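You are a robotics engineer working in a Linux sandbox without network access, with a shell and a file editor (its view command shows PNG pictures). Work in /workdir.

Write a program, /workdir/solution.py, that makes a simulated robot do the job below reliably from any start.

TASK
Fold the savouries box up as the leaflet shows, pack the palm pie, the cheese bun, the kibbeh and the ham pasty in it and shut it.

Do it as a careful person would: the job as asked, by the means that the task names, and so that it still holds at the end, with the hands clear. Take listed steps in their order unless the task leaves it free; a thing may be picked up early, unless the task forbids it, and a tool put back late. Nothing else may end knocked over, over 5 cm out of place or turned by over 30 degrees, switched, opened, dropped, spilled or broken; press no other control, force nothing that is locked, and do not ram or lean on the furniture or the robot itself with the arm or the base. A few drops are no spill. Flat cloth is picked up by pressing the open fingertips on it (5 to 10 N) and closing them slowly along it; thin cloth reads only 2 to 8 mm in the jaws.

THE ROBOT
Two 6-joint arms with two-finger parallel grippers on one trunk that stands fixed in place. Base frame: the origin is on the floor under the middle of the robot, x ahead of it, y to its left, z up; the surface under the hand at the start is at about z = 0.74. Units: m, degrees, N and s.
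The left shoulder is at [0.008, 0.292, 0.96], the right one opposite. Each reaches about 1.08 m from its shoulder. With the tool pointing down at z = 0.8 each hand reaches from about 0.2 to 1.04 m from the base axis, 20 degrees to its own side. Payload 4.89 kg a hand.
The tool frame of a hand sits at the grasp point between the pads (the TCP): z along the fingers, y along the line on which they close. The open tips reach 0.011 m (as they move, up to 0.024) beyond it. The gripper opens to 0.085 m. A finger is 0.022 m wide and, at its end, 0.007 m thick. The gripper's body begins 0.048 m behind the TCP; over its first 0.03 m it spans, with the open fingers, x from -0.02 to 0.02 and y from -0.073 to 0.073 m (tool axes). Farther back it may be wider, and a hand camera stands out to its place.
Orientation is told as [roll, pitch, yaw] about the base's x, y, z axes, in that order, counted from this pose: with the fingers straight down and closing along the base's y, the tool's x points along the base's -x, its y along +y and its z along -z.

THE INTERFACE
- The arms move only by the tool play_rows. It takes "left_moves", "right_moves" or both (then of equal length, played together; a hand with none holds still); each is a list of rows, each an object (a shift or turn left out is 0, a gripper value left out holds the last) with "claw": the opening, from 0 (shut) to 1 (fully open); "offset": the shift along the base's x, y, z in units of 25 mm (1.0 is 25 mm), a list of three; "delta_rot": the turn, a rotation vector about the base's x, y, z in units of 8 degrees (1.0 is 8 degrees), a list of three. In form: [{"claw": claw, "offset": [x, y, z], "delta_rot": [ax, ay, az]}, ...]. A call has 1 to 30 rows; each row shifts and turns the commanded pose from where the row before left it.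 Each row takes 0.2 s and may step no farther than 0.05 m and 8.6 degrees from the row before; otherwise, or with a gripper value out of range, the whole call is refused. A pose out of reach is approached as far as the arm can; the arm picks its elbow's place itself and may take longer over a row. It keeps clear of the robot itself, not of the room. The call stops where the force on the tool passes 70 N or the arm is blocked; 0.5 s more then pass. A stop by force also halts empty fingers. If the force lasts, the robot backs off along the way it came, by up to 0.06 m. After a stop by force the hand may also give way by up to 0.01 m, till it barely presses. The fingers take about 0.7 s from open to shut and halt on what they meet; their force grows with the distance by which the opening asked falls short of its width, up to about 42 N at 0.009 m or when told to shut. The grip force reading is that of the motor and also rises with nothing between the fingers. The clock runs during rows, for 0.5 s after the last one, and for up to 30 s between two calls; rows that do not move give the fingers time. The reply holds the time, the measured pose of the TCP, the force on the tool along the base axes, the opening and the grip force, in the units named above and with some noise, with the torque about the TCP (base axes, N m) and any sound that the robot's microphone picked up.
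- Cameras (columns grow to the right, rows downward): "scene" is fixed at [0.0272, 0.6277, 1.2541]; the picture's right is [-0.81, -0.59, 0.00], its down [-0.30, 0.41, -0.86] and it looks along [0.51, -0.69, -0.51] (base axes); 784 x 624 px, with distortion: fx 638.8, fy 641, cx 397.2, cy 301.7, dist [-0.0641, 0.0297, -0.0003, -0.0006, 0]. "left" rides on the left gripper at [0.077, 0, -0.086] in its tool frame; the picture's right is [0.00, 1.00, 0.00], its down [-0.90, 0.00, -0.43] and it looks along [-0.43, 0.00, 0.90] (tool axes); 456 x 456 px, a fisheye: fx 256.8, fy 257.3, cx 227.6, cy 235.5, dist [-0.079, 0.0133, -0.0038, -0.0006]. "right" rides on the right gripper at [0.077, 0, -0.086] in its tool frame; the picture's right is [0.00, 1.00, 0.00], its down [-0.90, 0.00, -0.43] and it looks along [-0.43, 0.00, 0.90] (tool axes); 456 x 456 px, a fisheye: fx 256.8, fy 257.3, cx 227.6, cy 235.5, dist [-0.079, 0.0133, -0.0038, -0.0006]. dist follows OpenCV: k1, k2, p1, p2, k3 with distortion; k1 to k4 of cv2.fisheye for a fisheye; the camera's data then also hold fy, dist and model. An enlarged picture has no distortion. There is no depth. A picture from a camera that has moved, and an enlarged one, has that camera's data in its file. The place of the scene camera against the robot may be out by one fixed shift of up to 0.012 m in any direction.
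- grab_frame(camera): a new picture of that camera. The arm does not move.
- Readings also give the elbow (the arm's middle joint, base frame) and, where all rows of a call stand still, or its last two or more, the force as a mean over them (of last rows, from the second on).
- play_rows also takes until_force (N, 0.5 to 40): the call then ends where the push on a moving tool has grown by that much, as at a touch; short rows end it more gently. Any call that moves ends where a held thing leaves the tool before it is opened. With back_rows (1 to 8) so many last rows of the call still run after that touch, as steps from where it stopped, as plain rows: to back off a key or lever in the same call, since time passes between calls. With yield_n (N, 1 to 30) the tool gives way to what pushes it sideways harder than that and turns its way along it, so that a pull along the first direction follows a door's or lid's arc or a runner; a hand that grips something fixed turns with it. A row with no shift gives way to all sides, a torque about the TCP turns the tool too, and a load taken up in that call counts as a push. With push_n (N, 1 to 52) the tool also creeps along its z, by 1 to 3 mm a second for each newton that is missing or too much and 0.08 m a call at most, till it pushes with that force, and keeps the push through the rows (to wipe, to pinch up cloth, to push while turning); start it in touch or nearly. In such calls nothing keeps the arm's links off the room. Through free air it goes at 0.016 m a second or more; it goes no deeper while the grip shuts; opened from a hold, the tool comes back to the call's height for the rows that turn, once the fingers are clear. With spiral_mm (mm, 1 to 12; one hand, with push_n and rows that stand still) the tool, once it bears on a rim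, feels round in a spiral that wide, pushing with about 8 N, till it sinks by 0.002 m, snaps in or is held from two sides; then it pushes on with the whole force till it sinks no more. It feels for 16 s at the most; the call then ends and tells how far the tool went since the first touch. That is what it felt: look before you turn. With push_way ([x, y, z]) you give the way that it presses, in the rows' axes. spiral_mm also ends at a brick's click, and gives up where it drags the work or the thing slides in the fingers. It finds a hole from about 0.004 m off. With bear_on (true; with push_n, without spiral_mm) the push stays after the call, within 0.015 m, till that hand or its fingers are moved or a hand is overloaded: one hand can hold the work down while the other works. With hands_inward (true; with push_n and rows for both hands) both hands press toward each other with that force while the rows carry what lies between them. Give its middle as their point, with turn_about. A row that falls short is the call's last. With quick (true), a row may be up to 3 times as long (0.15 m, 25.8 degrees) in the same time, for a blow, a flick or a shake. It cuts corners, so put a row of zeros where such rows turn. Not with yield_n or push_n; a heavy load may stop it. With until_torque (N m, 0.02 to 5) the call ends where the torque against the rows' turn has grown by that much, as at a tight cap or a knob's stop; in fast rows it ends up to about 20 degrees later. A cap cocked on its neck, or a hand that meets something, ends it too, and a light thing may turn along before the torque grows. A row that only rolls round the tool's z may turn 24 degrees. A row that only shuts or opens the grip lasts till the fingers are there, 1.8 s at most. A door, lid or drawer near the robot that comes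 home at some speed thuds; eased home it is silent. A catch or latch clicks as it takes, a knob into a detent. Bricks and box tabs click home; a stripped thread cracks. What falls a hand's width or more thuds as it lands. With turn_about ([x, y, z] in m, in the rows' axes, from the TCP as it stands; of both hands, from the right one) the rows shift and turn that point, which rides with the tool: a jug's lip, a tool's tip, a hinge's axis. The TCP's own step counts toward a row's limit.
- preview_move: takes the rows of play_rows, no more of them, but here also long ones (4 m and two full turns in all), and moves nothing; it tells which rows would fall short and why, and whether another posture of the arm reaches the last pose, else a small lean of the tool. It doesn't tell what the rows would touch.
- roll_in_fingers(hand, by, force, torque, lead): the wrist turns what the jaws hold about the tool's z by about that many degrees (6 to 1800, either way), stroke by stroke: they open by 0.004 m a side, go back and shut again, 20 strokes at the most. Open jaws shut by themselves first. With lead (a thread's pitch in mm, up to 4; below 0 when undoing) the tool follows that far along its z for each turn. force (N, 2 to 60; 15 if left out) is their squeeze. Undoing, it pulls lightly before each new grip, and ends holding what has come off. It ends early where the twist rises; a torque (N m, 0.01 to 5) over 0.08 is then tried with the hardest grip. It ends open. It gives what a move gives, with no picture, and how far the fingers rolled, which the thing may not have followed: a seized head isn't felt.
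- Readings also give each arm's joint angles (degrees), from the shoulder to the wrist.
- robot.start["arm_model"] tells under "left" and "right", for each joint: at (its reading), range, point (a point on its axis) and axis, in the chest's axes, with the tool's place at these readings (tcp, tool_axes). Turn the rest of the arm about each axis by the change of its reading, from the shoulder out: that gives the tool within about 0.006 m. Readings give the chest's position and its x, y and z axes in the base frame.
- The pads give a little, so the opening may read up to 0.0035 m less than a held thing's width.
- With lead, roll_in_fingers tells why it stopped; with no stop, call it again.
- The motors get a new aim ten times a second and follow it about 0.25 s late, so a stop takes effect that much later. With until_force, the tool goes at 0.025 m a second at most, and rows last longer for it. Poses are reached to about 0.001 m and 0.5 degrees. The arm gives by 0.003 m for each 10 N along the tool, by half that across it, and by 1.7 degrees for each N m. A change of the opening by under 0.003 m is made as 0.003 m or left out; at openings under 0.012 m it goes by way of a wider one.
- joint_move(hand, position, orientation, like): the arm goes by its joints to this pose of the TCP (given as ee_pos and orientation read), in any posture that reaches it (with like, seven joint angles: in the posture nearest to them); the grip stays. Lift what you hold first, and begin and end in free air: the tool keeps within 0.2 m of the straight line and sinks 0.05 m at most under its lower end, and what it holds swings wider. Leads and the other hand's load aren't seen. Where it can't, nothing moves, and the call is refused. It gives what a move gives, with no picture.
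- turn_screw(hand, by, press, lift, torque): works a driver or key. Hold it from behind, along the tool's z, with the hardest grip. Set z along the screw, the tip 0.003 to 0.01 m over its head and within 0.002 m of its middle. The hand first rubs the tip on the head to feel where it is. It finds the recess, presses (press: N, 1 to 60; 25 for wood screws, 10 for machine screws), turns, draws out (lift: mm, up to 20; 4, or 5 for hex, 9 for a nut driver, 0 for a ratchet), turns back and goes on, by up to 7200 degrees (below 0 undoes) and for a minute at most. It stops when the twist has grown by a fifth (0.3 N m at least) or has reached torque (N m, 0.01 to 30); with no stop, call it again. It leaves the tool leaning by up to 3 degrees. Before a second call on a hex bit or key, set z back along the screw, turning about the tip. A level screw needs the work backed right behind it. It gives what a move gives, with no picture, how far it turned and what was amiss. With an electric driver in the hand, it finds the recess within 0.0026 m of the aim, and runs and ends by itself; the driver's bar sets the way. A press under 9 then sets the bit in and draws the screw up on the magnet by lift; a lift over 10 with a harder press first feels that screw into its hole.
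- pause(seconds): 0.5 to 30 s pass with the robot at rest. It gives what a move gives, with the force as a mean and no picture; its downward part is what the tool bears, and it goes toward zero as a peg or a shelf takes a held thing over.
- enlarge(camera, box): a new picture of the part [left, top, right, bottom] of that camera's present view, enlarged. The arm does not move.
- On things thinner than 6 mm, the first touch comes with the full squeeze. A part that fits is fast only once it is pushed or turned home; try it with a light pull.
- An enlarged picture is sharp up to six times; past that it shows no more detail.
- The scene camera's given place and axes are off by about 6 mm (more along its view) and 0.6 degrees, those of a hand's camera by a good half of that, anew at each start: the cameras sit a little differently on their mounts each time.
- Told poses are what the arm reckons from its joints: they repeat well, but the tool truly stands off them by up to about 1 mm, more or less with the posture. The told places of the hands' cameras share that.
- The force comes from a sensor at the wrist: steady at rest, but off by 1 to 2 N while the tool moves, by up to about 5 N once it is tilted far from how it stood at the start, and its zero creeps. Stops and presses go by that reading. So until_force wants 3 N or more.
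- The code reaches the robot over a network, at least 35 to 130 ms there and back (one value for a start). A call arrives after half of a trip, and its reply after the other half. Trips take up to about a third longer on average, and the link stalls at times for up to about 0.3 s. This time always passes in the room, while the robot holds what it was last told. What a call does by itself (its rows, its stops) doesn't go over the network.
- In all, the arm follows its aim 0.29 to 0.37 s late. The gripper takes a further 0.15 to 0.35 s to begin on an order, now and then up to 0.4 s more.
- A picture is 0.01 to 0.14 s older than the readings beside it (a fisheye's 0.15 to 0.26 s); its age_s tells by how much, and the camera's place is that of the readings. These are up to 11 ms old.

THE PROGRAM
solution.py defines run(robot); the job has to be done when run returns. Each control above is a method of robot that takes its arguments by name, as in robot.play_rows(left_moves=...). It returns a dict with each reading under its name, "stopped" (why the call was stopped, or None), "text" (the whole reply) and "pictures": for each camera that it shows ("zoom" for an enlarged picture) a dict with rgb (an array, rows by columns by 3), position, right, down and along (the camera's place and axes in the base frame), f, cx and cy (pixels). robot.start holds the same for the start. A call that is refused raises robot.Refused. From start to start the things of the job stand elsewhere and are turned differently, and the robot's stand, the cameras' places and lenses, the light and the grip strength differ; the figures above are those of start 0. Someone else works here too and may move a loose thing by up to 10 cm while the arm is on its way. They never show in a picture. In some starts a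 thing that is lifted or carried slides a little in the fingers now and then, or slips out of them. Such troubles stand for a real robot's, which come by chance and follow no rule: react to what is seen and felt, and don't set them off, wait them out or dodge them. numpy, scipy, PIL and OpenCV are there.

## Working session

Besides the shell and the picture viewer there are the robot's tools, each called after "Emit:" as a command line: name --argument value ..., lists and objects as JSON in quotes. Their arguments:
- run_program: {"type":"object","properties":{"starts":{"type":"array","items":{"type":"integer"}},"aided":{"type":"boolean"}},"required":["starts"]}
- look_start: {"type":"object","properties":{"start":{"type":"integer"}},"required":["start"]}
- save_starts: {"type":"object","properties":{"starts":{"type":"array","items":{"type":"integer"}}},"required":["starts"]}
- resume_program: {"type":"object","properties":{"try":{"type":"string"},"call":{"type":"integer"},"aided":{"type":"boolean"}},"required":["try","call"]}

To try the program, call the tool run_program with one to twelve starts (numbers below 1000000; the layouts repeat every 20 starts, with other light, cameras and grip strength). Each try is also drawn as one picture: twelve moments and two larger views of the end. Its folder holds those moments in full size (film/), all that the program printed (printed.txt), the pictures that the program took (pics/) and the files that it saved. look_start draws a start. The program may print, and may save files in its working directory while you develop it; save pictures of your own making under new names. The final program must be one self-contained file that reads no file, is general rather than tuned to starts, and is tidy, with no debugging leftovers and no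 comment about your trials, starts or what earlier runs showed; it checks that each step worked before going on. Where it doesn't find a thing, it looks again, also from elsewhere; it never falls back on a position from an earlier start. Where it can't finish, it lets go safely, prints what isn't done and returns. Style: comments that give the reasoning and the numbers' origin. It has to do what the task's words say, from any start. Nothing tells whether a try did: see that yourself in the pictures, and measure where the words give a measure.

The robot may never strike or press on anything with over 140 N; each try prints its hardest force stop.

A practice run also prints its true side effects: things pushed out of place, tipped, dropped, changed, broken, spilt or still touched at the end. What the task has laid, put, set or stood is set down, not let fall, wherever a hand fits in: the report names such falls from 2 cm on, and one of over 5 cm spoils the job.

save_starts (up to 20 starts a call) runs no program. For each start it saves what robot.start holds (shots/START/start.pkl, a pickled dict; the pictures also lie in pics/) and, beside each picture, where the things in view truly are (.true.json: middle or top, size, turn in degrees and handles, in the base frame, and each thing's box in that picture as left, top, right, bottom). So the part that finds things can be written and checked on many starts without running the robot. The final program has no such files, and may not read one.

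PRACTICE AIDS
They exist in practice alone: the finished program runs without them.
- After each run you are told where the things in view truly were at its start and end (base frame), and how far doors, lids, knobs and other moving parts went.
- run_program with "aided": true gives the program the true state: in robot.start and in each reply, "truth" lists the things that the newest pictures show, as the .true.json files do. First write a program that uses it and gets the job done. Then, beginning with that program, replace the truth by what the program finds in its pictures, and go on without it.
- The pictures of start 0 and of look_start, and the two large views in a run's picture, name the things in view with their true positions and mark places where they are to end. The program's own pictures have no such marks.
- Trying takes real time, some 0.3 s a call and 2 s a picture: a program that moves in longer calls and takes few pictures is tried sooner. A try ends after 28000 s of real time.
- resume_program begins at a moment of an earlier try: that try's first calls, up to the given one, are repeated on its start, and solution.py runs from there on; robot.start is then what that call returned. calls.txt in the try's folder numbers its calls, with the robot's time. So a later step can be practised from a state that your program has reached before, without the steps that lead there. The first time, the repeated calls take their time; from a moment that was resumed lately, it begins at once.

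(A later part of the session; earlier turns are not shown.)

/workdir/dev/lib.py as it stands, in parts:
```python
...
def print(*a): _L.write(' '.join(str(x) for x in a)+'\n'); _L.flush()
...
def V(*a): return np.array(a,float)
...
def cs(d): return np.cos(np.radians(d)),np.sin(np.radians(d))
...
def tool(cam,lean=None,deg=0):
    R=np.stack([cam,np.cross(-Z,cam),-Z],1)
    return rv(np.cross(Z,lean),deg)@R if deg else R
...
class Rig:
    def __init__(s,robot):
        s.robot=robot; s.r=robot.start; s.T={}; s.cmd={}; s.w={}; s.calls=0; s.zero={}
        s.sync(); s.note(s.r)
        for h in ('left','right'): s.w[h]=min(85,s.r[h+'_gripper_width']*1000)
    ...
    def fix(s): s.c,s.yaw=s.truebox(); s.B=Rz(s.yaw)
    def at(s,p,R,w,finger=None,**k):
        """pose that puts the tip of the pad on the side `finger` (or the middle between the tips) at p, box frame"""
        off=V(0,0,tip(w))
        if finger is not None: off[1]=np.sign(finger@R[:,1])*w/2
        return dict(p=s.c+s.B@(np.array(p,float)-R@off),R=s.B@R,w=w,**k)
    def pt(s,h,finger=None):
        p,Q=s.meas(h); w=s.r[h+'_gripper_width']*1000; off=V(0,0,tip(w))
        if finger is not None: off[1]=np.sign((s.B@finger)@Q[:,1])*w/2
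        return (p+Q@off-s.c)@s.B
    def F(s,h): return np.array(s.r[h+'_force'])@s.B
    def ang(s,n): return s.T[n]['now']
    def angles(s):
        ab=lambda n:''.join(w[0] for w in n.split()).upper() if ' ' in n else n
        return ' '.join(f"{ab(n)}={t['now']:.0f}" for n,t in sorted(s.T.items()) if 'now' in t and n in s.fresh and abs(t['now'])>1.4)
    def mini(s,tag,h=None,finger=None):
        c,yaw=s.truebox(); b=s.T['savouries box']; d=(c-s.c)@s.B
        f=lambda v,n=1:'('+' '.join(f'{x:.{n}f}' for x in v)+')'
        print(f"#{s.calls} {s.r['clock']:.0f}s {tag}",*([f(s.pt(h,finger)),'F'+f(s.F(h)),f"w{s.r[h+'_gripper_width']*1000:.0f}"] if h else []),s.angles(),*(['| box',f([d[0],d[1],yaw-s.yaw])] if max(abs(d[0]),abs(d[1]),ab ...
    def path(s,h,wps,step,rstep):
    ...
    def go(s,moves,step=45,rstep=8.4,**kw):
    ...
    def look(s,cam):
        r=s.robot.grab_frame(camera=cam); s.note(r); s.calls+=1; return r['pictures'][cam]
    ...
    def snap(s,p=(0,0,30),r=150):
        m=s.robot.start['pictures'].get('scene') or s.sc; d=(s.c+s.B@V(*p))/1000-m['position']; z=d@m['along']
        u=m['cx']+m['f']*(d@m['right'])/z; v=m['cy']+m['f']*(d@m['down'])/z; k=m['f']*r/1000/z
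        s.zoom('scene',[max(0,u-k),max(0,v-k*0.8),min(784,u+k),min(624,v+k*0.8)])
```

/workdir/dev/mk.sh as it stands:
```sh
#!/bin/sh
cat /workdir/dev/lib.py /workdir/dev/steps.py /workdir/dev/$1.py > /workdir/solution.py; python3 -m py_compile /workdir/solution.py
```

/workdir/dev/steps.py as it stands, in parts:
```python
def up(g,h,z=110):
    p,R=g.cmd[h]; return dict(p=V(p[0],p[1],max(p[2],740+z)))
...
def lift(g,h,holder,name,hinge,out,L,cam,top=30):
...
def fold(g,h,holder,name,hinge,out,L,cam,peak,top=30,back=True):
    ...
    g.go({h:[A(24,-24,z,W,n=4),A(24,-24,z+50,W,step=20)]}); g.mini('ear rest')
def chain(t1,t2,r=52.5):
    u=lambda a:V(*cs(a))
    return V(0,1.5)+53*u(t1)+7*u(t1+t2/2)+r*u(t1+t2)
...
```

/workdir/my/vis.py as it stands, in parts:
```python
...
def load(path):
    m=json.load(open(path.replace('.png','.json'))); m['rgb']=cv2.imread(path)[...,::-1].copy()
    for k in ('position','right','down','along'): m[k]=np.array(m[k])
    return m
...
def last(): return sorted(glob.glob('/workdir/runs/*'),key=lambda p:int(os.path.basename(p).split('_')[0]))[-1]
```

```bash
cd /workdir; python - <<'E'
s=open('dev/steps.py').read()
s=s[:s.index('def chain')]
s+='''def chain(t1,t2,t3,r=52.5):
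    u=lambda a:V(*cs(a))
    return V(0,1.5)+53*u(t1)+6.9*u(t1+t2)+r*u(t1+t2+t3)
def front_raise(g,h,holder,cam):
    out=-Y; L=112.4; R=tool(cam,out,6); H=V(0,-81.6,0)
    A=lambda r,z,**k:g.at(H+out*r+Z*z,R,47,out,**k)
    g.go({h:[up(g,h),A(L+8,75),A(L+8,12),A(L+8,4),A(L+7,-0.7,n=2),A(L-7,-0.7,step=5)],holder:[dict(d=out*2.0)]})
    g.mini('edge',h,out)
    p=g.pt(h,out); N=g.F(h)@out; r0=(p-H)@out; k=(r0-(L-7))/max(N,5); z0=p[2]; print(k,r0-L)
    def E(t1,t2,N,dz):
        r,z=chain(t1,t2/2,t2/2); return A(r+r0-L-k*N+1.5*cs(t1+t2)[1],z-1.5+z0+dz)
    g.go({h:[E(0,0,14,0),E(0,3,14,.7),E(0,6,14,1),E(0,10,13,1),E(1,13,12,1),E(2,16,10.5,.8),E(3,19,9,.5),E(6,22,7.5,0)]}); g.mini('a',h,out)
    g.go({h:[E(9,22,6.5,0),E(12,22,6,0),E(15,22,6,0),E(18,22,5.5,0),E(21,21,5,0)],holder:[dict(d=-out*2.0,n=4)]}); g.mini('b',h,out)
    g.go({h:[E(24,20,5,0),E(27,19,4.5,0),E(30,17,4,-1),E(34,15,4,-2),E(38,14,4,-4),E(45,12,3,-7)]}); g.mini('c',h,out)
    g.go({h:[E(a,10,2,-10) for a in range(52,95,7)]}); g.mini('d',h,out)
    g.go({h:[E(a,0,0,-10) for a in range(80,29,-12)]+[dict(d=Z*60)]}); g.mini('rest',h,out)
def front_roll(g,h,cam):
    out=-Y; H=V(0,-81.6,0)
    def A(r,z,lean=20,w=37,fing=-out,**k): return g.at(H+out*r+Z*z,tool(cam,out,lean),w,fing,**k)
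    def C(t1,t2,t3,r,lean=20,w=37,**k):
        c,s=cs(t1+t2+t3); n=V(-s,c); q=chain(t1,t2,t3,r)-1.5*n; cl,sl=cs(lean)
        P=np.array([(0,0),(7,0),(14,6)])@np.array([(-cl,sl),(sl,cl)])
        wt=np.exp((P@n-(P@n).max())/1.0); p=wt@P/wt.sum()
        return A(*(q-p),lean,w,**k)
    g.go({h:[A(120,120),A(120,60)]+[C(t,0,0,38) for t in range(42,91,8)]+[C(90,10,5,35)]}); g.mini('r1',h,-out); g.snap((0,-80,40),110)
    g.go({h:[C(90,t,5,33) for t in range(20,91,10)]}); g.mini('r2',h,-out); g.snap((0,-80,40),110)
    g.go({h:[C(90,90,15,30),A(2,33,15,fing=out,step=5),A(2,27,6,fing=out,step=5),A(2,21,0,fing=out,step=5)]}); g.mini('r3',h,out); g.snap((0,-80,40),110)
    g.go({h:[A(1.5,21,0,w,fing=out) for w in (32,27,22,18,14,10,6)]+[{},{}]}); g.mini('r4',h,out)
    g.go({h:[A(4,21,0,25,fing=out,n=3),A(4,90,0,25,fing=out,step=20)]}); g.mini('r5',h,out)
'''
open('dev/steps.py','w').write(s)
s=open('dev/lib.py').read()
s=s.replace("if 'now' in t and n in s.fresh and abs(t['now'])>1.4)","if 'now' in t and n in s.fresh and abs(t['now']-s.shown.get(n,0))>1.4 and not s.shown.update({n:t['now']}))").replace("s.zero={}","s.zero={}; s.shown={}")
open('dev/lib.py','w').write(s)
E
cat > dev/e10.py <<'E'
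def run(robot):
    g=Rig(robot); g.sc=g.look('scene'); g.fix(); F,B='right','left'
    front_raise(g,F,B,X)
    if g.ang('front wall')>30:
        front_roll(g,F,X)
        g.go({F:[g.at((0,-200,130),tool(X),47)]})
    g.snap(); g.look('scene'); g.mini('end')
E
dev/mk.sh e10
```

```text
(no output)
```

Emit:
resume_program --try "019_start13" --call 31 --aided true

```text
start 13: the program ran to its end; ended at 98 s after 9 calls; force stops 0; side effects: pp box is still touched; picture: runs/022_start13/film.png
truly, at the start (base frame, m): savouries box middle [0.572, 0.192, 0.741], turned -9.0 degrees; palm pie middle [0.542, -0.215, 0.758], turned -3.0 degrees; savouries box inside top [0.572, 0.193, 0.743], turned -9.0 degrees; cheese bun middle [0.625, -0.219, 0.758], turned -3.0 degrees; kibbeh middle [0.546, -0.131, 0.758], turned 77.0 degrees; ham pasty middle [0.629, -0.135, 0.755], turned 97.0 degrees; savouries box front wall middle [0.555, 0.085, 0.741], turned to -0.0 degrees (shut 90.0, open 0.0); savouries box wall top middle [0.55, 0.055, 0.741], turned to -0.0 degrees (shut 90.0, open 0.0); savouries box left side middle [0.465, 0.209, 0.741], turned to -0.0 degrees (shut 90.0, open 0.0); savouries box left front ear middle [0.448, 0.102, 0.741], turned to -0.0 degrees (shut 90.0, open 0.0); savouries box inner wall middle [0.546, 0.026, 0.741], turned to -0.0 degrees (shut 90.0, open 0.0); savouries box right side middle [0.679, 0.174, 0.741], turned to -0.0 degrees (shut 90.0, open 0.0); savouries box right front ear middle [0.662, 0.068, 0.741], turned to -0.0 degrees (shut 90.0, open 0.0); savouries box back wall middle [0.589, 0.298, 0.741], turned to -0.0 degrees (shut 90.0, open 0.0); savouries box left back ear middle [0.482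, 0.315, 0.741], turned to 0.0 degrees (shut 90.0, open 0.0); small baking tray middle [0.586, -0.175, 0.744], turned -3.0 degrees
truly, at the end (base frame, m): savouries box middle [0.572, 0.191, 0.741], turned -9.0 degrees; palm pie middle [0.542, -0.215, 0.758], turned -3.0 degrees; savouries box inside top [0.572, 0.193, 0.743], turned -9.0 degrees; cheese bun middle [0.625, -0.219, 0.758], turned -3.0 degrees; kibbeh middle [0.546, -0.131, 0.758], turned 77.0 degrees; ham pasty middle [0.629, -0.135, 0.755], turned 97.0 degrees; savouries box left back ear middle [0.52, 0.278, 0.778], turned to 90.3 degrees (shut 90.0, open 0.0); savouries box back wall middle [0.589, 0.298, 0.741], turned to 0.0 degrees (shut 90.0, open 0.0); savouries box right back ear middle [0.65, 0.257, 0.778], turned to 91.5 degrees (shut 90.0, open 0.0); savouries box left side middle [0.481, 0.206, 0.766], turned to 66.5 degrees (shut 90.0, open 0.0); savouries box right side middle [0.664, 0.176, 0.766], turned to 64.5 degrees (shut 90.0, open 0.0); savouries box left front ear middle [0.495, 0.124, 0.778], turned to 90.4 degrees (shut 90.0, open 0.0); savouries box right front ear middle [0.625, 0.103, 0.778], turned to 90.1 degrees (shut 90.0, open 0.0); savouries box wall top middle [0.55, 0.055, 0.742], turned to -0.7 degrees (shut 90.0, open 0.0); savouries box inner wall middle [0.546, 0.026, 0.742], turned to -0.6 degrees (shut 90.0, open 0.0); savouries box front wall middle [0.555, 0.084, 0.742], turned to 0.7 degrees (shut 90.0, open 0.0)
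truly, parts that move: savouries box front wall turns from 90 (shut) to 0 (open) degrees: -0 at the start, -0 to 7.6 on the way, 0.7 at the end; savouries box wall top turns from 90 (shut) to 0 (open) degrees: -0 at the start, -0.7 to 9.8 on the way, -0.7 at the end; savouries box left side turns from 90 (shut) to 0 (open) degrees: -0 at the start, -0 to 66.5 on the way, 66.5 at the end; savouries box left front ear turns from 90 (shut) to 0 (open) degrees: -0 at the start, -0 to 90.4 on the way, 90.4 at the end; savouries box inner wall turns from 90 (shut) to 0 (open) degrees: -0 at the start, -0.6 to 9.2 on the way, -0.6 at the end; savouries box right side turns from 90 (shut) to 0 (open) degrees: -0 at the start, -0 to 64.5 on the way, 64.5 at the end; savouries box right front ear turns from 90 (shut) to 0 (open) degrees: -0 at the start, -0 to 90.1 on the way, 90.1 at the end; savouries box back wall turns from 90 (shut) to 0 (open) degrees: -0 at the start, -0 to -0 on the way, 0 at the end
```

```bash
cd /workdir; d=$(ls -d runs/*|tail -1); cat $d/log.txt; ls $d/pics | grep png
```

```text
#2 87s edge (-0.6 -191.6 0.5) F(-3.0 -13.1 4.9) w49 LBE=90 LFE=90 LS=66 RBE=92 RFE=90 RS=64 
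0.34659760729366357 -2.449229722533886
#3 90s a (-0.5 -185.4 32.4) F(0.6 -6.9 1.2) w48 FW=8 IW=9 WT=10 
#4 91s b (-0.7 -172.6 57.9) F(-0.7 -0.6 0.3) w47 FW=1 IW=-1 WT=-1 
#5 93s c (-0.5 -149.9 80.1) F(-0.6 -0.8 0.6) w47  
#6 96s d (-0.2 -62.6 100.6) F(-1.0 -0.8 0.6) w47  
#7 98s rest (-0.8 -175.3 109.2) F(-0.4 0.0 0.2) w47  
#9 98s end  
044_scene.png
045_scene.png
054_zoom.png
055_scene.png
```

```bash
cd /workdir; python - <<'E'
s=open('dev/steps.py').read()
a=s.index('def front_raise'); b=s.index('def front_roll')
s=s[:a]+'''def front_raise(g,h,holder,cam):
    out=-Y; dr=lift(g,h,holder,'IW',(0,-138),out,56,cam,45)
    R=tool(cam,out,6); H=V(0,-81.6,0)+out*(dr+1)
    A=lambda r,z,**k:g.at(H+out*r+Z*z,R,47,out,**k)
    def face(t1,t2,below,N):
        a=t1+t2; c,s=cs(a)
        if a<90:
            r,z=chain(t1,t2*0.4,t2*0.6); return A(r+1.5*s-0.1*below-0.4*N,z-1.5*c-below)
        r,z=chain(t1,t2*0.4,t2*0.6,52.5-below); return A(r+1.5*s-0.4*N,z-1.5*c)
    L=112.4
    g.go({h:[A(56.4+56*0.707+9,40,n=2),A(L+3,24),A(L+5,2.5,n=2),A(L,2.5)]+[face(0,a,np.interp(a,[10,50],[7,13]),np.interp(a,[10,50],[10,4])) for a in range(10,56,5)],holder:[{}]*8+[dict(d=-out*2.0,n=8)]}); g.mini('a',h,out)
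    g.go({h:[face(a,55-a*0.1,13,3) for a in range(4,21,4)]}); g.mini('b',h,out)
    g.go({h:[face(a,55-a*0.2,13,3) for a in range(25,46,5)]}); g.mini('c',h,out)
    g.go({h:[face(a,55-a*0.25,13+(a-45)*0.2,2) for a in range(52,95,7)]}); g.mini('d',h,out)
    g.go({h:[face(a,12,20,0) for a in range(85,29,-12)]+[dict(d=Z*60)]}); g.mini('rest',h,out)
'''+s[b:]
s=s.replace("[A(120,120),A(120,60)]+[C(t,0,0,38) for t in range(42,91,8)]+[C(90,10,5,35)]","[A(115,120),A(115,55)]+[C(t,5,10,24) for t in range(42,91,8)]+[C(90,12,25,20)]")
s=s.replace("[C(90,t,5,33) for t in range(20,91,10)]","[C(90,t,25-(t-20)*0.25,20+(t-20)*0.1) for t in range(20,91,10)]").replace("C(90,90,15,30)","C(90,90,20,29)")
open('dev/steps.py','w').write(s)
E
dev/mk.sh e10
```

```text
(no output)
```

Emit:
resume_program --try "019_start13" --call 31 --aided true

```text
start 13: the program ran to its end; ended at 118 s after 19 calls; force stops 0; side effects: pp box is still touched; picture: runs/023_start13/film.png
truly, at the start (base frame, m): savouries box middle [0.572, 0.192, 0.741], turned -9.0 degrees; palm pie middle [0.542, -0.215, 0.758], turned -3.0 degrees; savouries box inside top [0.572, 0.193, 0.743], turned -9.0 degrees; cheese bun middle [0.625, -0.219, 0.758], turned -3.0 degrees; kibbeh middle [0.546, -0.131, 0.758], turned 77.0 degrees; ham pasty middle [0.629, -0.135, 0.755], turned 97.0 degrees; savouries box front wall middle [0.555, 0.085, 0.741], turned to -0.0 degrees (shut 90.0, open 0.0); savouries box wall top middle [0.55, 0.055, 0.741], turned to -0.0 degrees (shut 90.0, open 0.0); savouries box left side middle [0.465, 0.209, 0.741], turned to -0.0 degrees (shut 90.0, open 0.0); savouries box left front ear middle [0.448, 0.102, 0.741], turned to -0.0 degrees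 (shut 90.0, open 0.0); savouries box inner wall middle [0.546, 0.026, 0.741], turned to -0.0 degrees (shut 90.0, open 0.0); savouries box right side middle [0.679, 0.174, 0.741], turned to -0.0 degrees (shut 90.0, open 0.0); savouries box right front ear middle [0.662, 0.068, 0.741], turned to -0.0 degrees (shut 90.0, open 0.0); savouries box back wall middle [0.589, 0.298, 0.741], turned to -0.0 degrees (shut 90.0, open 0.0); savouries box left back ear middle [0.482, 0.315, 0.741], turned to 0.0 degrees (shut 90.0, open 0.0); small baking tray middle [0.586, -0.175, 0.744], turned -3.0 degrees
truly, at the end (base frame, m): savouries box middle [0.572, 0.191, 0.741], turned -9.0 degrees; palm pie middle [0.542, -0.215, 0.758], turned -3.0 degrees; savouries box inside top [0.572, 0.193, 0.743], turned -9.0 degrees; cheese bun middle [0.625, -0.219, 0.758], turned -3.0 degrees; kibbeh middle [0.546, -0.131, 0.758], turned 77.0 degrees; ham pasty middle [0.629, -0.135, 0.755], turned 97.0 degrees; savouries box back wall middle [0.589, 0.298, 0.741], turned to 0.0 degrees (shut 90.0, open 0.0); savouries box right back ear middle [0.653, 0.257, 0.779], turned to 91.5 degrees (shut 90.0, open 0.0); savouries box left back ear middle [0.515, 0.279, 0.779], turned to 90.3 degrees (shut 90.0, open 0.0); savouries box inner wall middle [0.562, 0.127, 0.768], turned to 8.9 degrees (shut 90.0, open 0.0); savouries box right side middle [0.666, 0.176, 0.764], turned to 59.1 degrees (shut 90.0, open 0.0); savouries box left side middle [0.478, 0.206, 0.764], turned to 59.2 degrees (shut 90.0, open 0.0); savouries box front wall middle [0.559, 0.109, 0.768], turned to 86.1 degrees (shut 90.0, open 0.0); savouries box wall top middle [0.559, 0.11, 0.792], turned to 139.8 degrees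 (shut 90.0, open 0.0); savouries box right front ear middle [0.652, 0.128, 0.768], turned to 165.3 degrees (shut 90.0, open 0.0); savouries box left front ear middle [0.477, 0.156, 0.768], turned to 165.3 degrees (shut 90.0, open 0.0)
truly, parts that move: savouries box front wall turns from 90 (shut) to 0 (open) degrees: -0 at the start, -0 to 110 on the way, 86.1 at the end; savouries box wall top turns from 90 (shut) to 0 (open) degrees: -0 at the start, -0 to 158.5 on the way, 139.8 at the end; savouries box left side turns from 90 (shut) to 0 (open) degrees: -0 at the start, -0 to 66.5 on the way, 59.2 at the end; savouries box left front ear turns from 90 (shut) to 0 (open) degrees: -0 at the start, -0 to 172 on the way, 165.3 at the end; savouries box inner wall turns from 90 (shut) to 0 (open) degrees: -0 at the start, -11.4 to 44.2 on the way, 8.9 at the end; savouries box right side turns from 90 (shut) to 0 (open) degrees: -0 at the start, -0 to 64.5 on the way, 59.1 at the end; savouries box right front ear turns from 90 (shut) to 0 (open) degrees: -0 at the start, -0 to 172 on the way, 165.3 at the end; savouries box back wall turns from 90 (shut) to 0 (open) degrees: -0 at the start, -0 to -0 on the way, 0 at the end
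```

```bash
cd /workdir; d=$(ls -d runs/*|tail -1); cat $d/log.txt; ls $d/pics | grep png
```

```text
#2 87s IW edge (-0.5 -191.6 0.5) F(-2.6 -15.1 5.2) w49 LBE=90 LFE=90 LS=66 RBE=92 RFE=90 RS=64 
     hold F [-0.9  5.3 40.3]
#3 92s IW lifted (-0.2 -173.6 40.7) F(-1.7 -9.4 7.2) w48 IW=34 WT=15 
#4 96s a (-0.5 -169.2 33.9) F(-0.8 -5.6 3.1) w48 IW=43 WT=13 
#5 98s b (-0.4 -149.8 60.2) F(0.1 -2.3 -0.1) w48 FW=18 
#6 99s c (-0.5 -120.7 84.9) F(-0.1 -2.6 1.4) w48 FW=45 IW=38 WT=11 
#7 102s d (-0.4 -57.2 87.1) F(-0.7 -1.0 3.7) w47 FW=84 IW=43 WT=12 
#8 104s rest (-0.3 -160.6 115.5) F(-0.7 0.3 0.5) w47 FW=39 IW=22 WT=1 
#9 107s r1 (-0.7 -76.4 73.4) F(-0.4 -2.3 1.7) w37 FW=93 IW=25 LFE=97 RFE=97 WT=4 
#11 110s r2 (-0.7 -45.7 56.8) F(-3.4 -1.7 10.3) w38 FW=109 IW=43 LFE=150 LS=64 RFE=148 RS=63 WT=28 
#13 112s r3 (0.3 -80.0 30.5) F(-0.6 5.1 18.3) w38 FW=110 IW=32 LFE=172 LS=59 RFE=172 RS=59 WT=88 
#15 114s r4 (0.4 -83.8 29.2) F(-1.6 1.9 17.9) w17 FW=88 IW=-11 LFE=165 RFE=165 WT=158 
#16 116s r5 (-0.3 -85.5 89.3) F(-0.2 0.3 -0.1) w26 FW=86 IW=9 WT=140 
#19 118s end  
044_scene.png
045_scene.png
057_zoom.png
060_zoom.png
062_zoom.png
067_zoom.png
068_scene.png
```

```bash
cd /workdir; cat > my/sheet.py <<'E'
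import sys,glob,cv2,numpy as np
sys.path.insert(0,'/workdir/my'); from vis import last
d=sys.argv[2] if len(sys.argv)>2 else last(); pat=sys.argv[1] if len(sys.argv)>1 else 'zoom'
F=sorted(glob.glob(f'{d}/pics/*{pat}*.png')); n=len(F); c=2 if n<=4 else 3; W=1200//c
ims=[cv2.imread(f) for f in F]; H=int(W*ims[0].shape[0]/ims[0].shape[1])
ims=[cv2.putText(cv2.resize(i,(W,H),interpolation=cv2.INTER_AREA),f.split('/')[-1][:-4],(4,16),0,0.5,(0,255,255),1) for i,f in zip(ims,F)]
while len(ims)%c: ims.append(ims[0]*0)
cv2.imwrite('/workdir/my/sheet.png',np.vstack([np.hstack(ims[i:i+c]) for i in range(0,len(ims),c)]))
E
python my/sheet.py zoom
```

```text
(no output)
```

View /workdir/my/sheet.png

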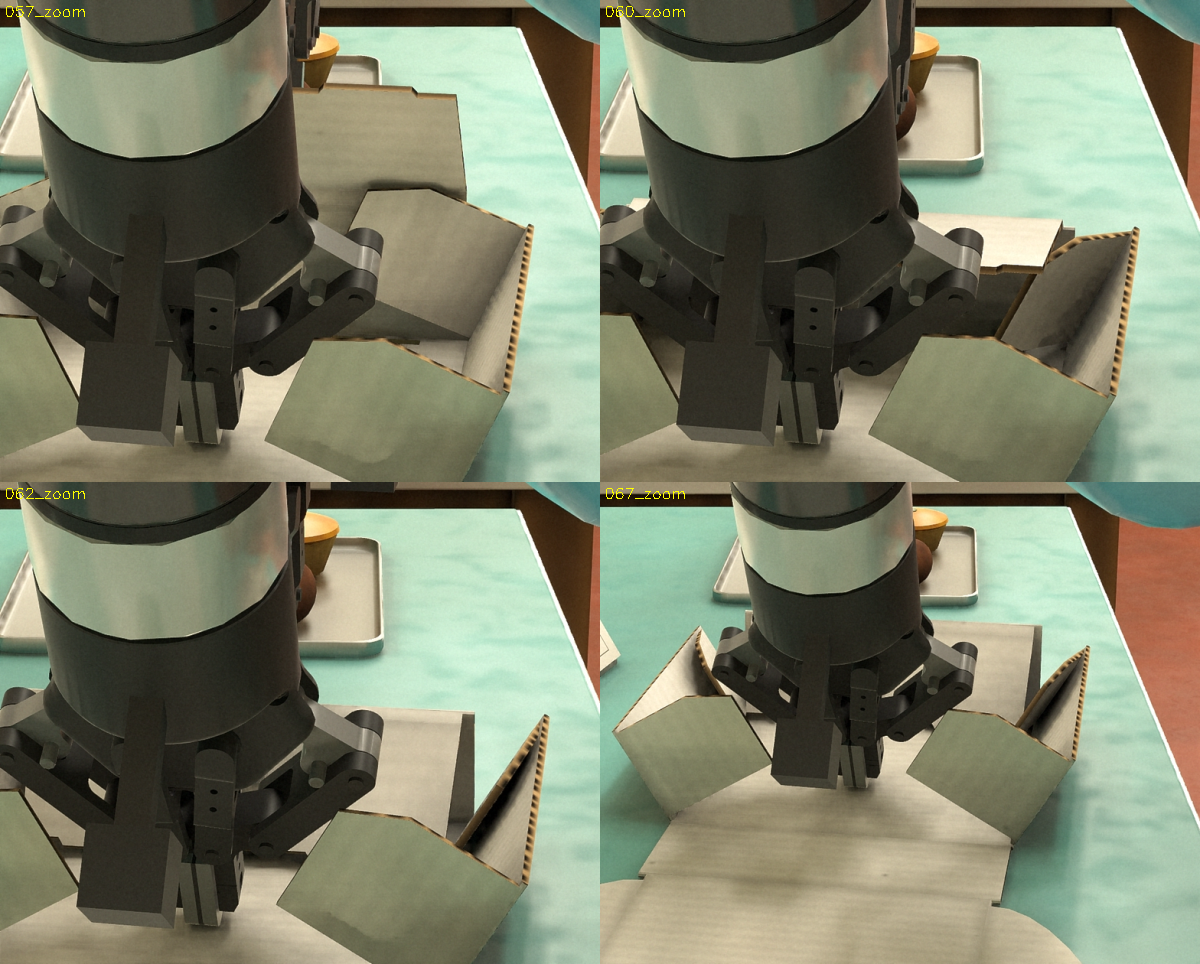

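```bash
cd /workdir
python - <<'E'
s=open('dev/steps.py').read()
a=s.index('def front_raise')
s=s[:a]+'''def front_up(g,h,holder,cam,peak=75):
    out=-Y; L=61.4; dr=lift(g,h,holder,'FW',(0,-81.6),out,L,cam,40)
    R=tool(cam,out,6); H=V(0,-81.6,0)+out*dr
    def face(a,below,w,**k):
        c,s=cs(a); return g.at(H+out*(L*c+1.5*s-1.5)+Z*(1.5+L*s-below),R,w,out,**k)
    g.go({h:[face(a,np.interp(a,[40,60],[2,8]),np.interp(a,[40,60],[50,70])) for a in range(44,peak+1,5)],holder:[dict(d=-out*2.0,n=4)]}); g.mini('FW peak',h,out)
    g.go({h:[face(a,8,70) for a in range(peak-12,20,-12)]+[dict(d=out*10),dict(d=Z*80)]}); g.mini('FW rest',h,out)
def front_roll(g,h,cam):
    out=-Y; H=V(0,-81.6,0); u=lambda a:V(*cs(a))
    def A(r,z,lean,w,fing=out,**k): return g.at(H+out*r+Z*z,tool(cam,out,lean),w,fing,**k)
    def S(t1,t3,s,r,back=0,**k):
        h3=V(0,1.5)+60*u(t1); po=h3-s*u(t1)+1.5*u(t1-90); pi=h3+r*u(t1+t3)+1.5*u(t1+t3-90); d=pi-po
        lean=np.degrees(np.arctan2(d[1],-d[0])); po=po+back*u(t1-90+20)
        return A(*po,lean,np.hypot(*d),**k)
    a=S(60,100,8,28); 
    g.go({h:[A(85,120,39,30),A(75,40,39,30),A(55,43,39,30,step=8),A(40,46,39,30,step=8),S(60,100,8,28,step=6),{}]}); g.mini('r1',h,out); g.snap((0,-80,40),110)
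    g.go({h:[S(68,105,11,28,n=2),S(75,110,14,28,n=2),{}]}); g.mini('r2',h,out)
    g.go({h:[S(80,120,17,28,n=2),S(85,130,20,28,n=2),{}]}); g.mini('r3',h,out); g.snap((0,-80,40),110)
    g.go({h:[S(88,140,24,30,n=2),S(90,150,28,32,n=2),S(90,160,33,34,n=2),{}]}); g.mini('r4',h,out)
    g.go({h:[A(1.5,24,0,w) for w in (12,8,4)]+[{},{},{}]}); g.mini('r5',h,out); g.snap((0,-80,40),110)
    g.go({h:[A(4,24,0,22,n=3),A(4,90,0,22,step=20)]}); g.mini('r6',h,out)
'''
open('dev/steps.py','w').write(s)
E
cat > dev/e10.py <<'E'
def run(robot):
    g=Rig(robot); g.sc=g.look('scene'); g.fix(); F,B='right','left'
    fold(g,F,B,'IW',(0,-141.5),-Y,52.5,X,160,top=40); g.look('scene'); g.fix()
    front_up(g,F,B,X)
    if g.ang('front wall')>20:
        front_roll(g,F,X)
        g.go({F:[g.at((0,-200,130),tool(X),47)]})
    g.snap(); g.look('scene'); g.mini('end')
E
dev/mk.sh e10
```

```text
(no output)
```

Emit:
resume_program --try "019_start13" --call 31 --aided true

```text
start 13: the program ran to its end; ended at 111 s after 12 calls; force stops 0; side effects: pp box is still touched; picture: runs/024_start13/film.png
truly, at the start (base frame, m): savouries box middle [0.572, 0.192, 0.741], turned -9.0 degrees; palm pie middle [0.542, -0.215, 0.758], turned -3.0 degrees; savouries box inside top [0.572, 0.193, 0.743], turned -9.0 degrees; cheese bun middle [0.625, -0.219, 0.758], turned -3.0 degrees; kibbeh middle [0.546, -0.131, 0.758], turned 77.0 degrees; ham pasty middle [0.629, -0.135, 0.755], turned 97.0 degrees; savouries box front wall middle [0.555, 0.085, 0.741], turned to -0.0 degrees (shut 90.0, open 0.0); savouries box wall top middle [0.55, 0.055, 0.741], turned to -0.0 degrees (shut 90.0, open 0.0); savouries box left side middle [0.465, 0.209, 0.741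], turned to -0.0 degrees (shut 90.0, open 0.0); savouries box left front ear middle [0.448, 0.102, 0.741], turned to -0.0 degrees (shut 90.0, open 0.0); savouries box inner wall middle [0.546, 0.026, 0.741], turned to -0.0 degrees (shut 90.0, open 0.0); savouries box right side middle [0.679, 0.174, 0.741], turned to -0.0 degrees (shut 90.0, open 0.0); savouries box right front ear middle [0.662, 0.068, 0.741], turned to -0.0 degrees (shut 90.0, open 0.0); savouries box back wall middle [0.589, 0.298, 0.741], turned to -0.0 degrees (shut 90.0, open 0.0); savouries box left back ear middle [0.482, 0.315, 0.741], turned to 0.0 degrees (shut 90.0, open 0.0); small baking tray middle [0.586, -0.175, 0.744], turned -3.0 degrees
truly, at the end (base frame, m): savouries box middle [0.572, 0.192, 0.741], turned -9.0 degrees; palm pie middle [0.542, -0.215, 0.758], turned -3.0 degrees; savouries box inside top [0.573, 0.193, 0.743], turned -9.0 degrees; cheese bun middle [0.625, -0.219, 0.758], turned -3.0 degrees; kibbeh middle [0.546, -0.131, 0.758], turned 77.0 degrees; ham pasty middle [0.629, -0.135, 0.755], turned 97.0 degrees; savouries box left back ear middle [0.52, 0.279, 0.778], turned to 90.3 degrees (shut 90.0, open 0.0); savouries box back wall middle [0.589, 0.298, 0.741], turned to 0.0 degrees (shut 90.0, open 0.0); savouries box right back ear middle [0.65, 0.258, 0.778], turned to 91.5 degrees (shut 90.0, open 0.0); savouries box inner wall middle [0.55, 0.053, 0.78], turned to 77.1 degrees (shut 90.0, open 0.0); savouries box left side middle [0.481, 0.206, 0.766], turned to 66.5 degrees (shut 90.0, open 0.0); savouries box right side middle [0.664, 0.177, 0.766], turned to 64.5 degrees (shut 90.0, open 0.0); savouries box wall top middle [0.551, 0.056, 0.753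], turned to 1.4 degrees (shut 90.0, open 0.0); savouries box left front ear middle [0.496, 0.125, 0.778], turned to 90.4 degrees (shut 90.0, open 0.0); savouries box right front ear middle [0.626, 0.104, 0.778], turned to 90.1 degrees (shut 90.0, open 0.0); savouries box front wall middle [0.555, 0.085, 0.747], turned to 11.8 degrees (shut 90.0, open 0.0)
truly, parts that move: savouries box front wall turns from 90 (shut) to 0 (open) degrees: -0 at the start, -0 to 41 on the way, 11.8 at the end; savouries box wall top turns from 90 (shut) to 0 (open) degrees: -0 at the start, -0 to 14.6 on the way, 1.4 at the end; savouries box left side turns from 90 (shut) to 0 (open) degrees: -0 at the start, -0 to 66.5 on the way, 66.5 at the end; savouries box left front ear turns from 90 (shut) to 0 (open) degrees: -0 at the start, -0 to 90.4 on the way, 90.4 at the end; savouries box inner wall turns from 90 (shut) to 0 (open) degrees: -0 at the start, -0 to 151 on the way, 77.1 at the end; savouries box right side turns from 90 (shut) to 0 (open) degrees: -0 at the start, -0 to 64.5 on the way, 64.5 at the end; savouries box right front ear turns from 90 (shut) to 0 (open) degrees: -0 at the start, -0 to 90.1 on the way, 90.1 at the end; savouries box back wall turns from 90 (shut) to 0 (open) degrees: -0 at the start, -0 to -0 on the way, 0 at the end
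```

```bash
cd /workdir; d=$(ls -d runs/*|tail -1); cat $d/log.txt; python my/sheet.py zoom
```

```text
#2 87s IW edge (-0.3 -191.6 0.5) F(-2.1 -14.9 5.2) w49 LBE=90 LFE=90 LS=66 RBE=92 RFE=90 RS=64 
     hold F [-0.9  5.8 40.1]
#3 91s IW lifted (-0.1 -178.9 34.9) F(-1.2 -13.5 7.2) w49 IW=26 WT=15 
#4 98s IW peak (-0.1 -99.0 18.1) F(0.5 -1.8 2.0) w48 IW=151 WT=10 
#5 100s IW rest IW=77 WT=1 
#7 103s FW edge (0.0 -142.4 0.4) F(-2.2 -17.6 6.1) w50 IW=87 
     hold F [-0.8  6.1 40.6]
#8 107s FW lifted (-0.1 -126.1 40.6) F(-0.9 -10.1 6.9) w49 FW=41 IW=89 WT=4 
#9 109s FW peak (-0.2 -97.6 51.9) F(-0.5 -2.3 1.4) w69 FW=29 IW=116 WT=5 
#10 111s FW rest (-0.1 -144.7 100.8) F(0.0 0.4 0.5) w69 FW=12 IW=77 WT=1 
#12 111s end  
```

```bash
cd /workdir; python - <<'E'
s=open('dev/steps.py').read()
a=s.index('def front_up'); b=s.index('def front_roll')
s=s[:a]+'''def front_up(g,h,holder,cam,peak=80):
    out=-Y; L=61.4; dr=lift(g,h,holder,'FW',(0,-81.6),out,L,cam,35)
    R=tool(cam,out,6); H=V(0,-81.6,0)+out*dr
    A=lambda r,z,w=47,**k:g.at(H+out*r+Z*z,R,w,out,**k)
    def face(a,below,w,**k):
        c,s=cs(a); return A(L*c+1.5*s-np.interp(a,[10,45,75],[4,3,1])-1,1.5+L*s-below,w,**k)
    c,s=cs(35)
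    g.go({h:[A(L*c+8,L*s+1,n=2),A(L+5,L*s*0.6),A(L+5,2.5,n=2),A(L,2.5)]+[face(a,np.interp(a,[10,60],[8,14]),np.interp(a,[30,60],[47,70])) for a in list(range(10,45,5))+list(range(45,peak+1,7))],holder:[{}]*8+[dict(d=-out*2.0,n=8)]}); g.mini('FW peak',h,out)
    g.go({h:[face(a,12,70) for a in range(peak-12,20,-12)]+[dict(d=out*10),dict(d=Z*80)]}); g.mini('FW rest',h,out)
'''+s[b:]
open('dev/steps.py','w').write(s)
E
cat > dev/e10.py <<'E'
def run(robot):
    g=Rig(robot); g.sc=g.look('scene'); g.fix(); F,B='right','left'
    front_up(g,F,B,X)
    if g.ang('front wall')>20:
        front_roll(g,F,X)
        g.go({F:[g.at((0,-200,130),tool(X),47)]})
    g.snap(); g.look('scene'); g.mini('end')
E
dev/mk.sh e10; cat runs/024_start13/calls.txt | tail -14
```

```text
30 82.1 s enlarge
31 82.2 s grab_frame
32 82.3 s grab_frame
33 87.1 s play_rows
34 91.3 s play_rows
35 97.5 s play_rows
36 99.7 s play_rows
37 99.8 s grab_frame
38 102.6 s play_rows
39 106.8 s play_rows
40 109.0 s play_rows
41 111.1 s play_rows
42 111.2 s enlarge
43 111.3 s grab_frame
```

Emit:
resume_program --try "024_start13" --call 37 --aided true

```text
start 13: the program ran to its end; ended at 130 s after 17 calls; force stops 0; side effects: pp box is still touched; picture: runs/025_start13/film.png
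truly, at the start (base frame, m): savouries box middle [0.572, 0.192, 0.741], turned -9.0 degrees; palm pie middle [0.542, -0.215, 0.758], turned -3.0 degrees; savouries box inside top [0.572, 0.193, 0.743], turned -9.0 degrees; cheese bun middle [0.625, -0.219, 0.758], turned -3.0 degrees; kibbeh middle [0.546, -0.131, 0.758], turned 77.0 degrees; ham pasty middle [0.629, -0.135, 0.755], turned 97.0 degrees; savouries box front wall middle [0.555, 0.085, 0.741], turned to -0.0 degrees (shut 90.0, open 0.0); savouries box wall top middle [0.55, 0.055, 0.741], turned to -0.0 degrees (shut 90.0, open 0.0); savouries box left side middle [0.465, 0.209, 0.741], turned to -0.0 degrees (shut 90.0, open 0.0); savouries box left front ear middle [0.448, 0.102, 0.741], turned to -0.0 degrees (shut 90.0, open 0.0); savouries box inner wall middle [0.546, 0.026, 0.741], turned to -0.0 degrees (shut 90.0, open 0.0); savouries box right side middle [0.679, 0.174, 0.741], turned to -0.0 degrees (shut 90.0, open 0.0); savouries box right front ear middle [0.662, 0.068, 0.741], turned to -0.0 degrees (shut 90.0, open 0.0); savouries box back wall middle [0.589, 0.298, 0.741], turned to -0.0 degrees (shut 90.0, open 0.0); savouries box left back ear middle [0.482, 0.315, 0.741], turned to 0.0 degrees (shut 90.0, open 0.0); small baking tray middle [0.586, -0.175, 0.744], turned -3.0 degrees
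truly, at the end (base frame, m): savouries box middle [0.573, 0.191, 0.741], turned -9.0 degrees; palm pie middle [0.542, -0.215, 0.758], turned -3.0 degrees; savouries box inside top [0.573, 0.193, 0.743], turned -9.0 degrees; cheese bun middle [0.625, -0.219, 0.758], turned -3.0 degrees; kibbeh middle [0.546, -0.131, 0.758], turned 77.0 degrees; ham pasty middle [0.629, -0.135, 0.755], turned 97.0 degrees; savouries box left back ear middle [0.526, 0.278, 0.775], turned to 90.3 degrees (shut 90.0, open 0.0); savouries box right back ear middle [0.646, 0.258, 0.776], turned to 91.5 degrees (shut 90.0, open 0.0); savouries box back wall middle [0.59, 0.298, 0.741], turned to 0.0 degrees (shut 90.0, open 0.0); savouries box left side middle [0.485, 0.205, 0.767], turned to 75.2 degrees (shut 90.0, open 0.0); savouries box right side middle [0.661, 0.177, 0.767], turned to 72.3 degrees (shut 90.0, open 0.0); savouries box left front ear middle [0.501, 0.123, 0.775], turned to 90.4 degrees (shut 90.0, open 0.0); savouries box right front ear middle [0.621, 0.104, 0.776], turned to 90.1 degrees (shut 90.0, open 0.0); savouries box inner wall middle [0.557, 0.092, 0.809], turned to 77.8 degrees (shut 90.0, open 0.0); savouries box front wall middle [0.558, 0.094, 0.763], turned to 52.4 degrees (shut 90.0, open 0.0); savouries box wall top middle [0.555, 0.076, 0.786], turned to 1.5 degrees (shut 90.0, open 0.0)
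truly, parts that move: savouries box front wall turns from 90 (shut) to 0 (open) degrees: -0 at the start, -0 to 94.1 on the way, 52.4 at the end; savouries box wall top turns from 90 (shut) to 0 (open) degrees: -0 at the start, -8.9 to 14.6 on the way, 1.5 at the end; savouries box left side turns from 90 (shut) to 0 (open) degrees: -0 at the start, -0 to 84.5 on the way, 75.2 at the end; savouries box left front ear turns from 90 (shut) to 0 (open) degrees: -0 at the start, -0 to 146.5 on the way, 90.4 at the end; savouries box inner wall turns from 90 (shut) to 0 (open) degrees: -0 at the start, -0 to 151 on the way, 77.8 at the end; savouries box right side turns from 90 (shut) to 0 (open) degrees: -0 at the start, -0 to 84.6 on the way, 72.3 at the end; savouries box right front ear turns from 90 (shut) to 0 (open) degrees: -0 at the start, -0 to 150.8 on the way, 90.1 at the end; savouries box back wall turns from 90 (shut) to 0 (open) degrees: -0 at the start, -0 to -0 on the way, 0 at the end
```

```bash
cd /workdir; d=$(ls -d runs/*|tail -1); cat $d/log.txt; python my/sheet.py zoom
```

```text
#2 103s FW edge (0.6 -142.1 0.5) F(-1.6 -19.5 3.7) w50 IW=86 LBE=90 LFE=90 LS=66 RBE=92 RFE=90 RS=64 
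     hold F [-1.   6.1 40.3]
#3 106s FW lifted (0.7 -129.2 37.0) F(-2.9 -11.3 5.9) w49 FW=36 WT=3 
#4 111s FW peak (0.5 -90.6 48.1) F(1.6 -2.4 0.7) w69 FW=81 IW=74 RFE=93 WT=1 
#5 113s FW rest (0.2 -138.3 101.8) F(-0.1 0.2 0.5) w69 FW=38 RFE=90 
#6 117s r1 (1.1 -109.0 45.9) F(-1.0 -2.6 2.3) w30 FW=62 IW=94 
#8 119s r2 (1.2 -94.8 49.6) F(-1.9 -1.4 10.0) w30 FW=78 LFE=114 LS=69 RFE=117 RS=68 
#9 121s r3 (0.7 -83.3 52.9) F(-3.9 6.0 21.2) w27 FW=89 IW=96 LFE=134 LS=77 RFE=138 RS=76 WT=-1 
#11 124s r4 (1.1 -78.4 53.5) F(-7.8 14.0 48.0) w25 FW=94 IW=103 LFE=145 LS=83 RFE=149 RS=83 WT=-9 
#12 126s r5 (1.4 -79.0 55.2) F(-9.0 20.1 57.1) w25 IW=99 WT=-4 
   ! stopped in row 7 (right hand): the held thing left the tool; the commanded pose is now the measured one
#14 128s r6 (1.1 -84.5 89.5) F(0.0 0.0 0.1) w21 FW=52 IW=78 LFE=90 LS=75 RFE=90 RS=72 WT=2 
#17 130s end  
```

View /workdir/my/sheet.png

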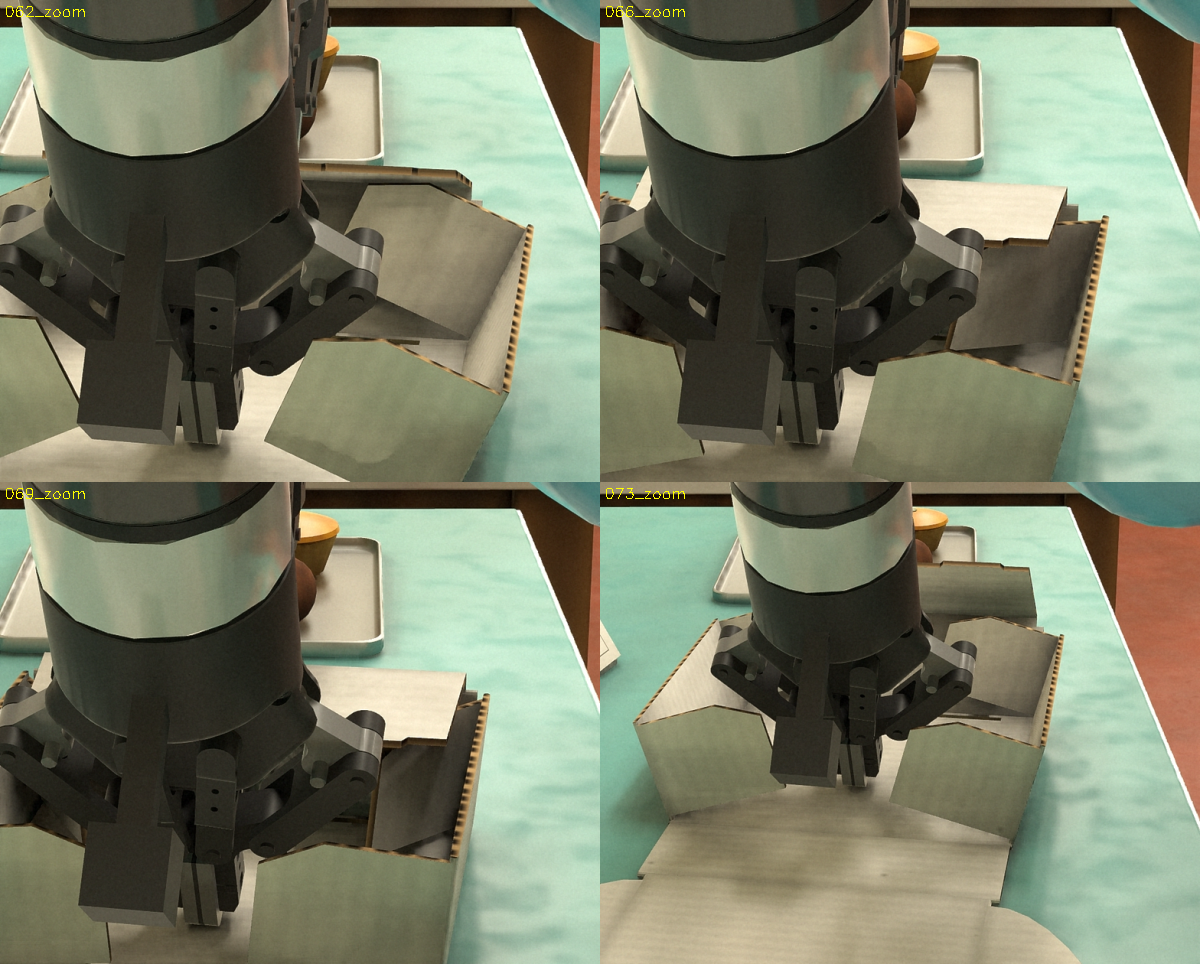

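```bash
cd /workdir; python - <<'E'
import sys; sys.path.insert(0,'my')
from vis import *
import json
# list pictures where the blank is seen from above
for s in range(20):
    for c in ('left','right','scene'):
        m=load(f'shots/{s}/pics/000_{c}.png'); T={t['name']:t for t in json.load(open(f'shots/{s}/pics/000_{c}.true.json'))['things']}
        b=T.get('savouries box')
        if b:
            d=np.array(b['centre'])-m['position']; r=np.linalg.norm(d)
            if abs(d[2])/r>0.8: print(s,c,round(r,2),round(abs(d[2])/r,2),round(r/m['f']*1000,2),len(T),end=' | ')
E
ls runs/002_start2/pics | grep png; ls runs/017_start9/pics | grep png
```

```text
0 left 0.35 0.94 1.36 16 | 1 left 0.42 0.89 1.62 16 | 2 left 0.38 0.96 1.48 16 | 3 left 0.43 0.99 1.67 16 | 4 left 0.34 0.98 1.32 16 | 5 left 0.44 0.95 1.7 16 | 6 left 0.4 1.0 1.57 16 | 6 scene 0.86 0.85 2.48 16 | 7 left 0.36 0.95 1.42 16 | 8 left 0.37 0.99 1.45 16 | 9 left 0.41 0.98 1.59 16 | 10 left 0.39 0.98 1.51 16 | 11 left 0.41 0.95 1.61 16 | 12 left 0.43 0.96 1.68 16 | 13 left 0.34 0.94 1.33 16 | 14 left 0.41 0.98 1.61 16 | 15 left 0.43 0.97 1.69 16 | 16 left 0.37 0.98 1.43 16 | 17 left 0.42 0.93 1.65 16 | 18 left 0.39 0.96 1.54 16 | 19 left 0.4 0.95 1.54 16 | 000_left.png
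000_right.png
000_scene.png
001_zoom.png
002_zoom.png
003_zoom.png
004_zoom.png
005_zoom.png
006_zoom.png
007_zoom.png
008_zoom.png
009_zoom.png
010_zoom.png
011_zoom.png
000_left.png
000_right.png
000_scene.png
003_zoom.png
007_zoom.png
010_zoom.png
014_zoom.png
```

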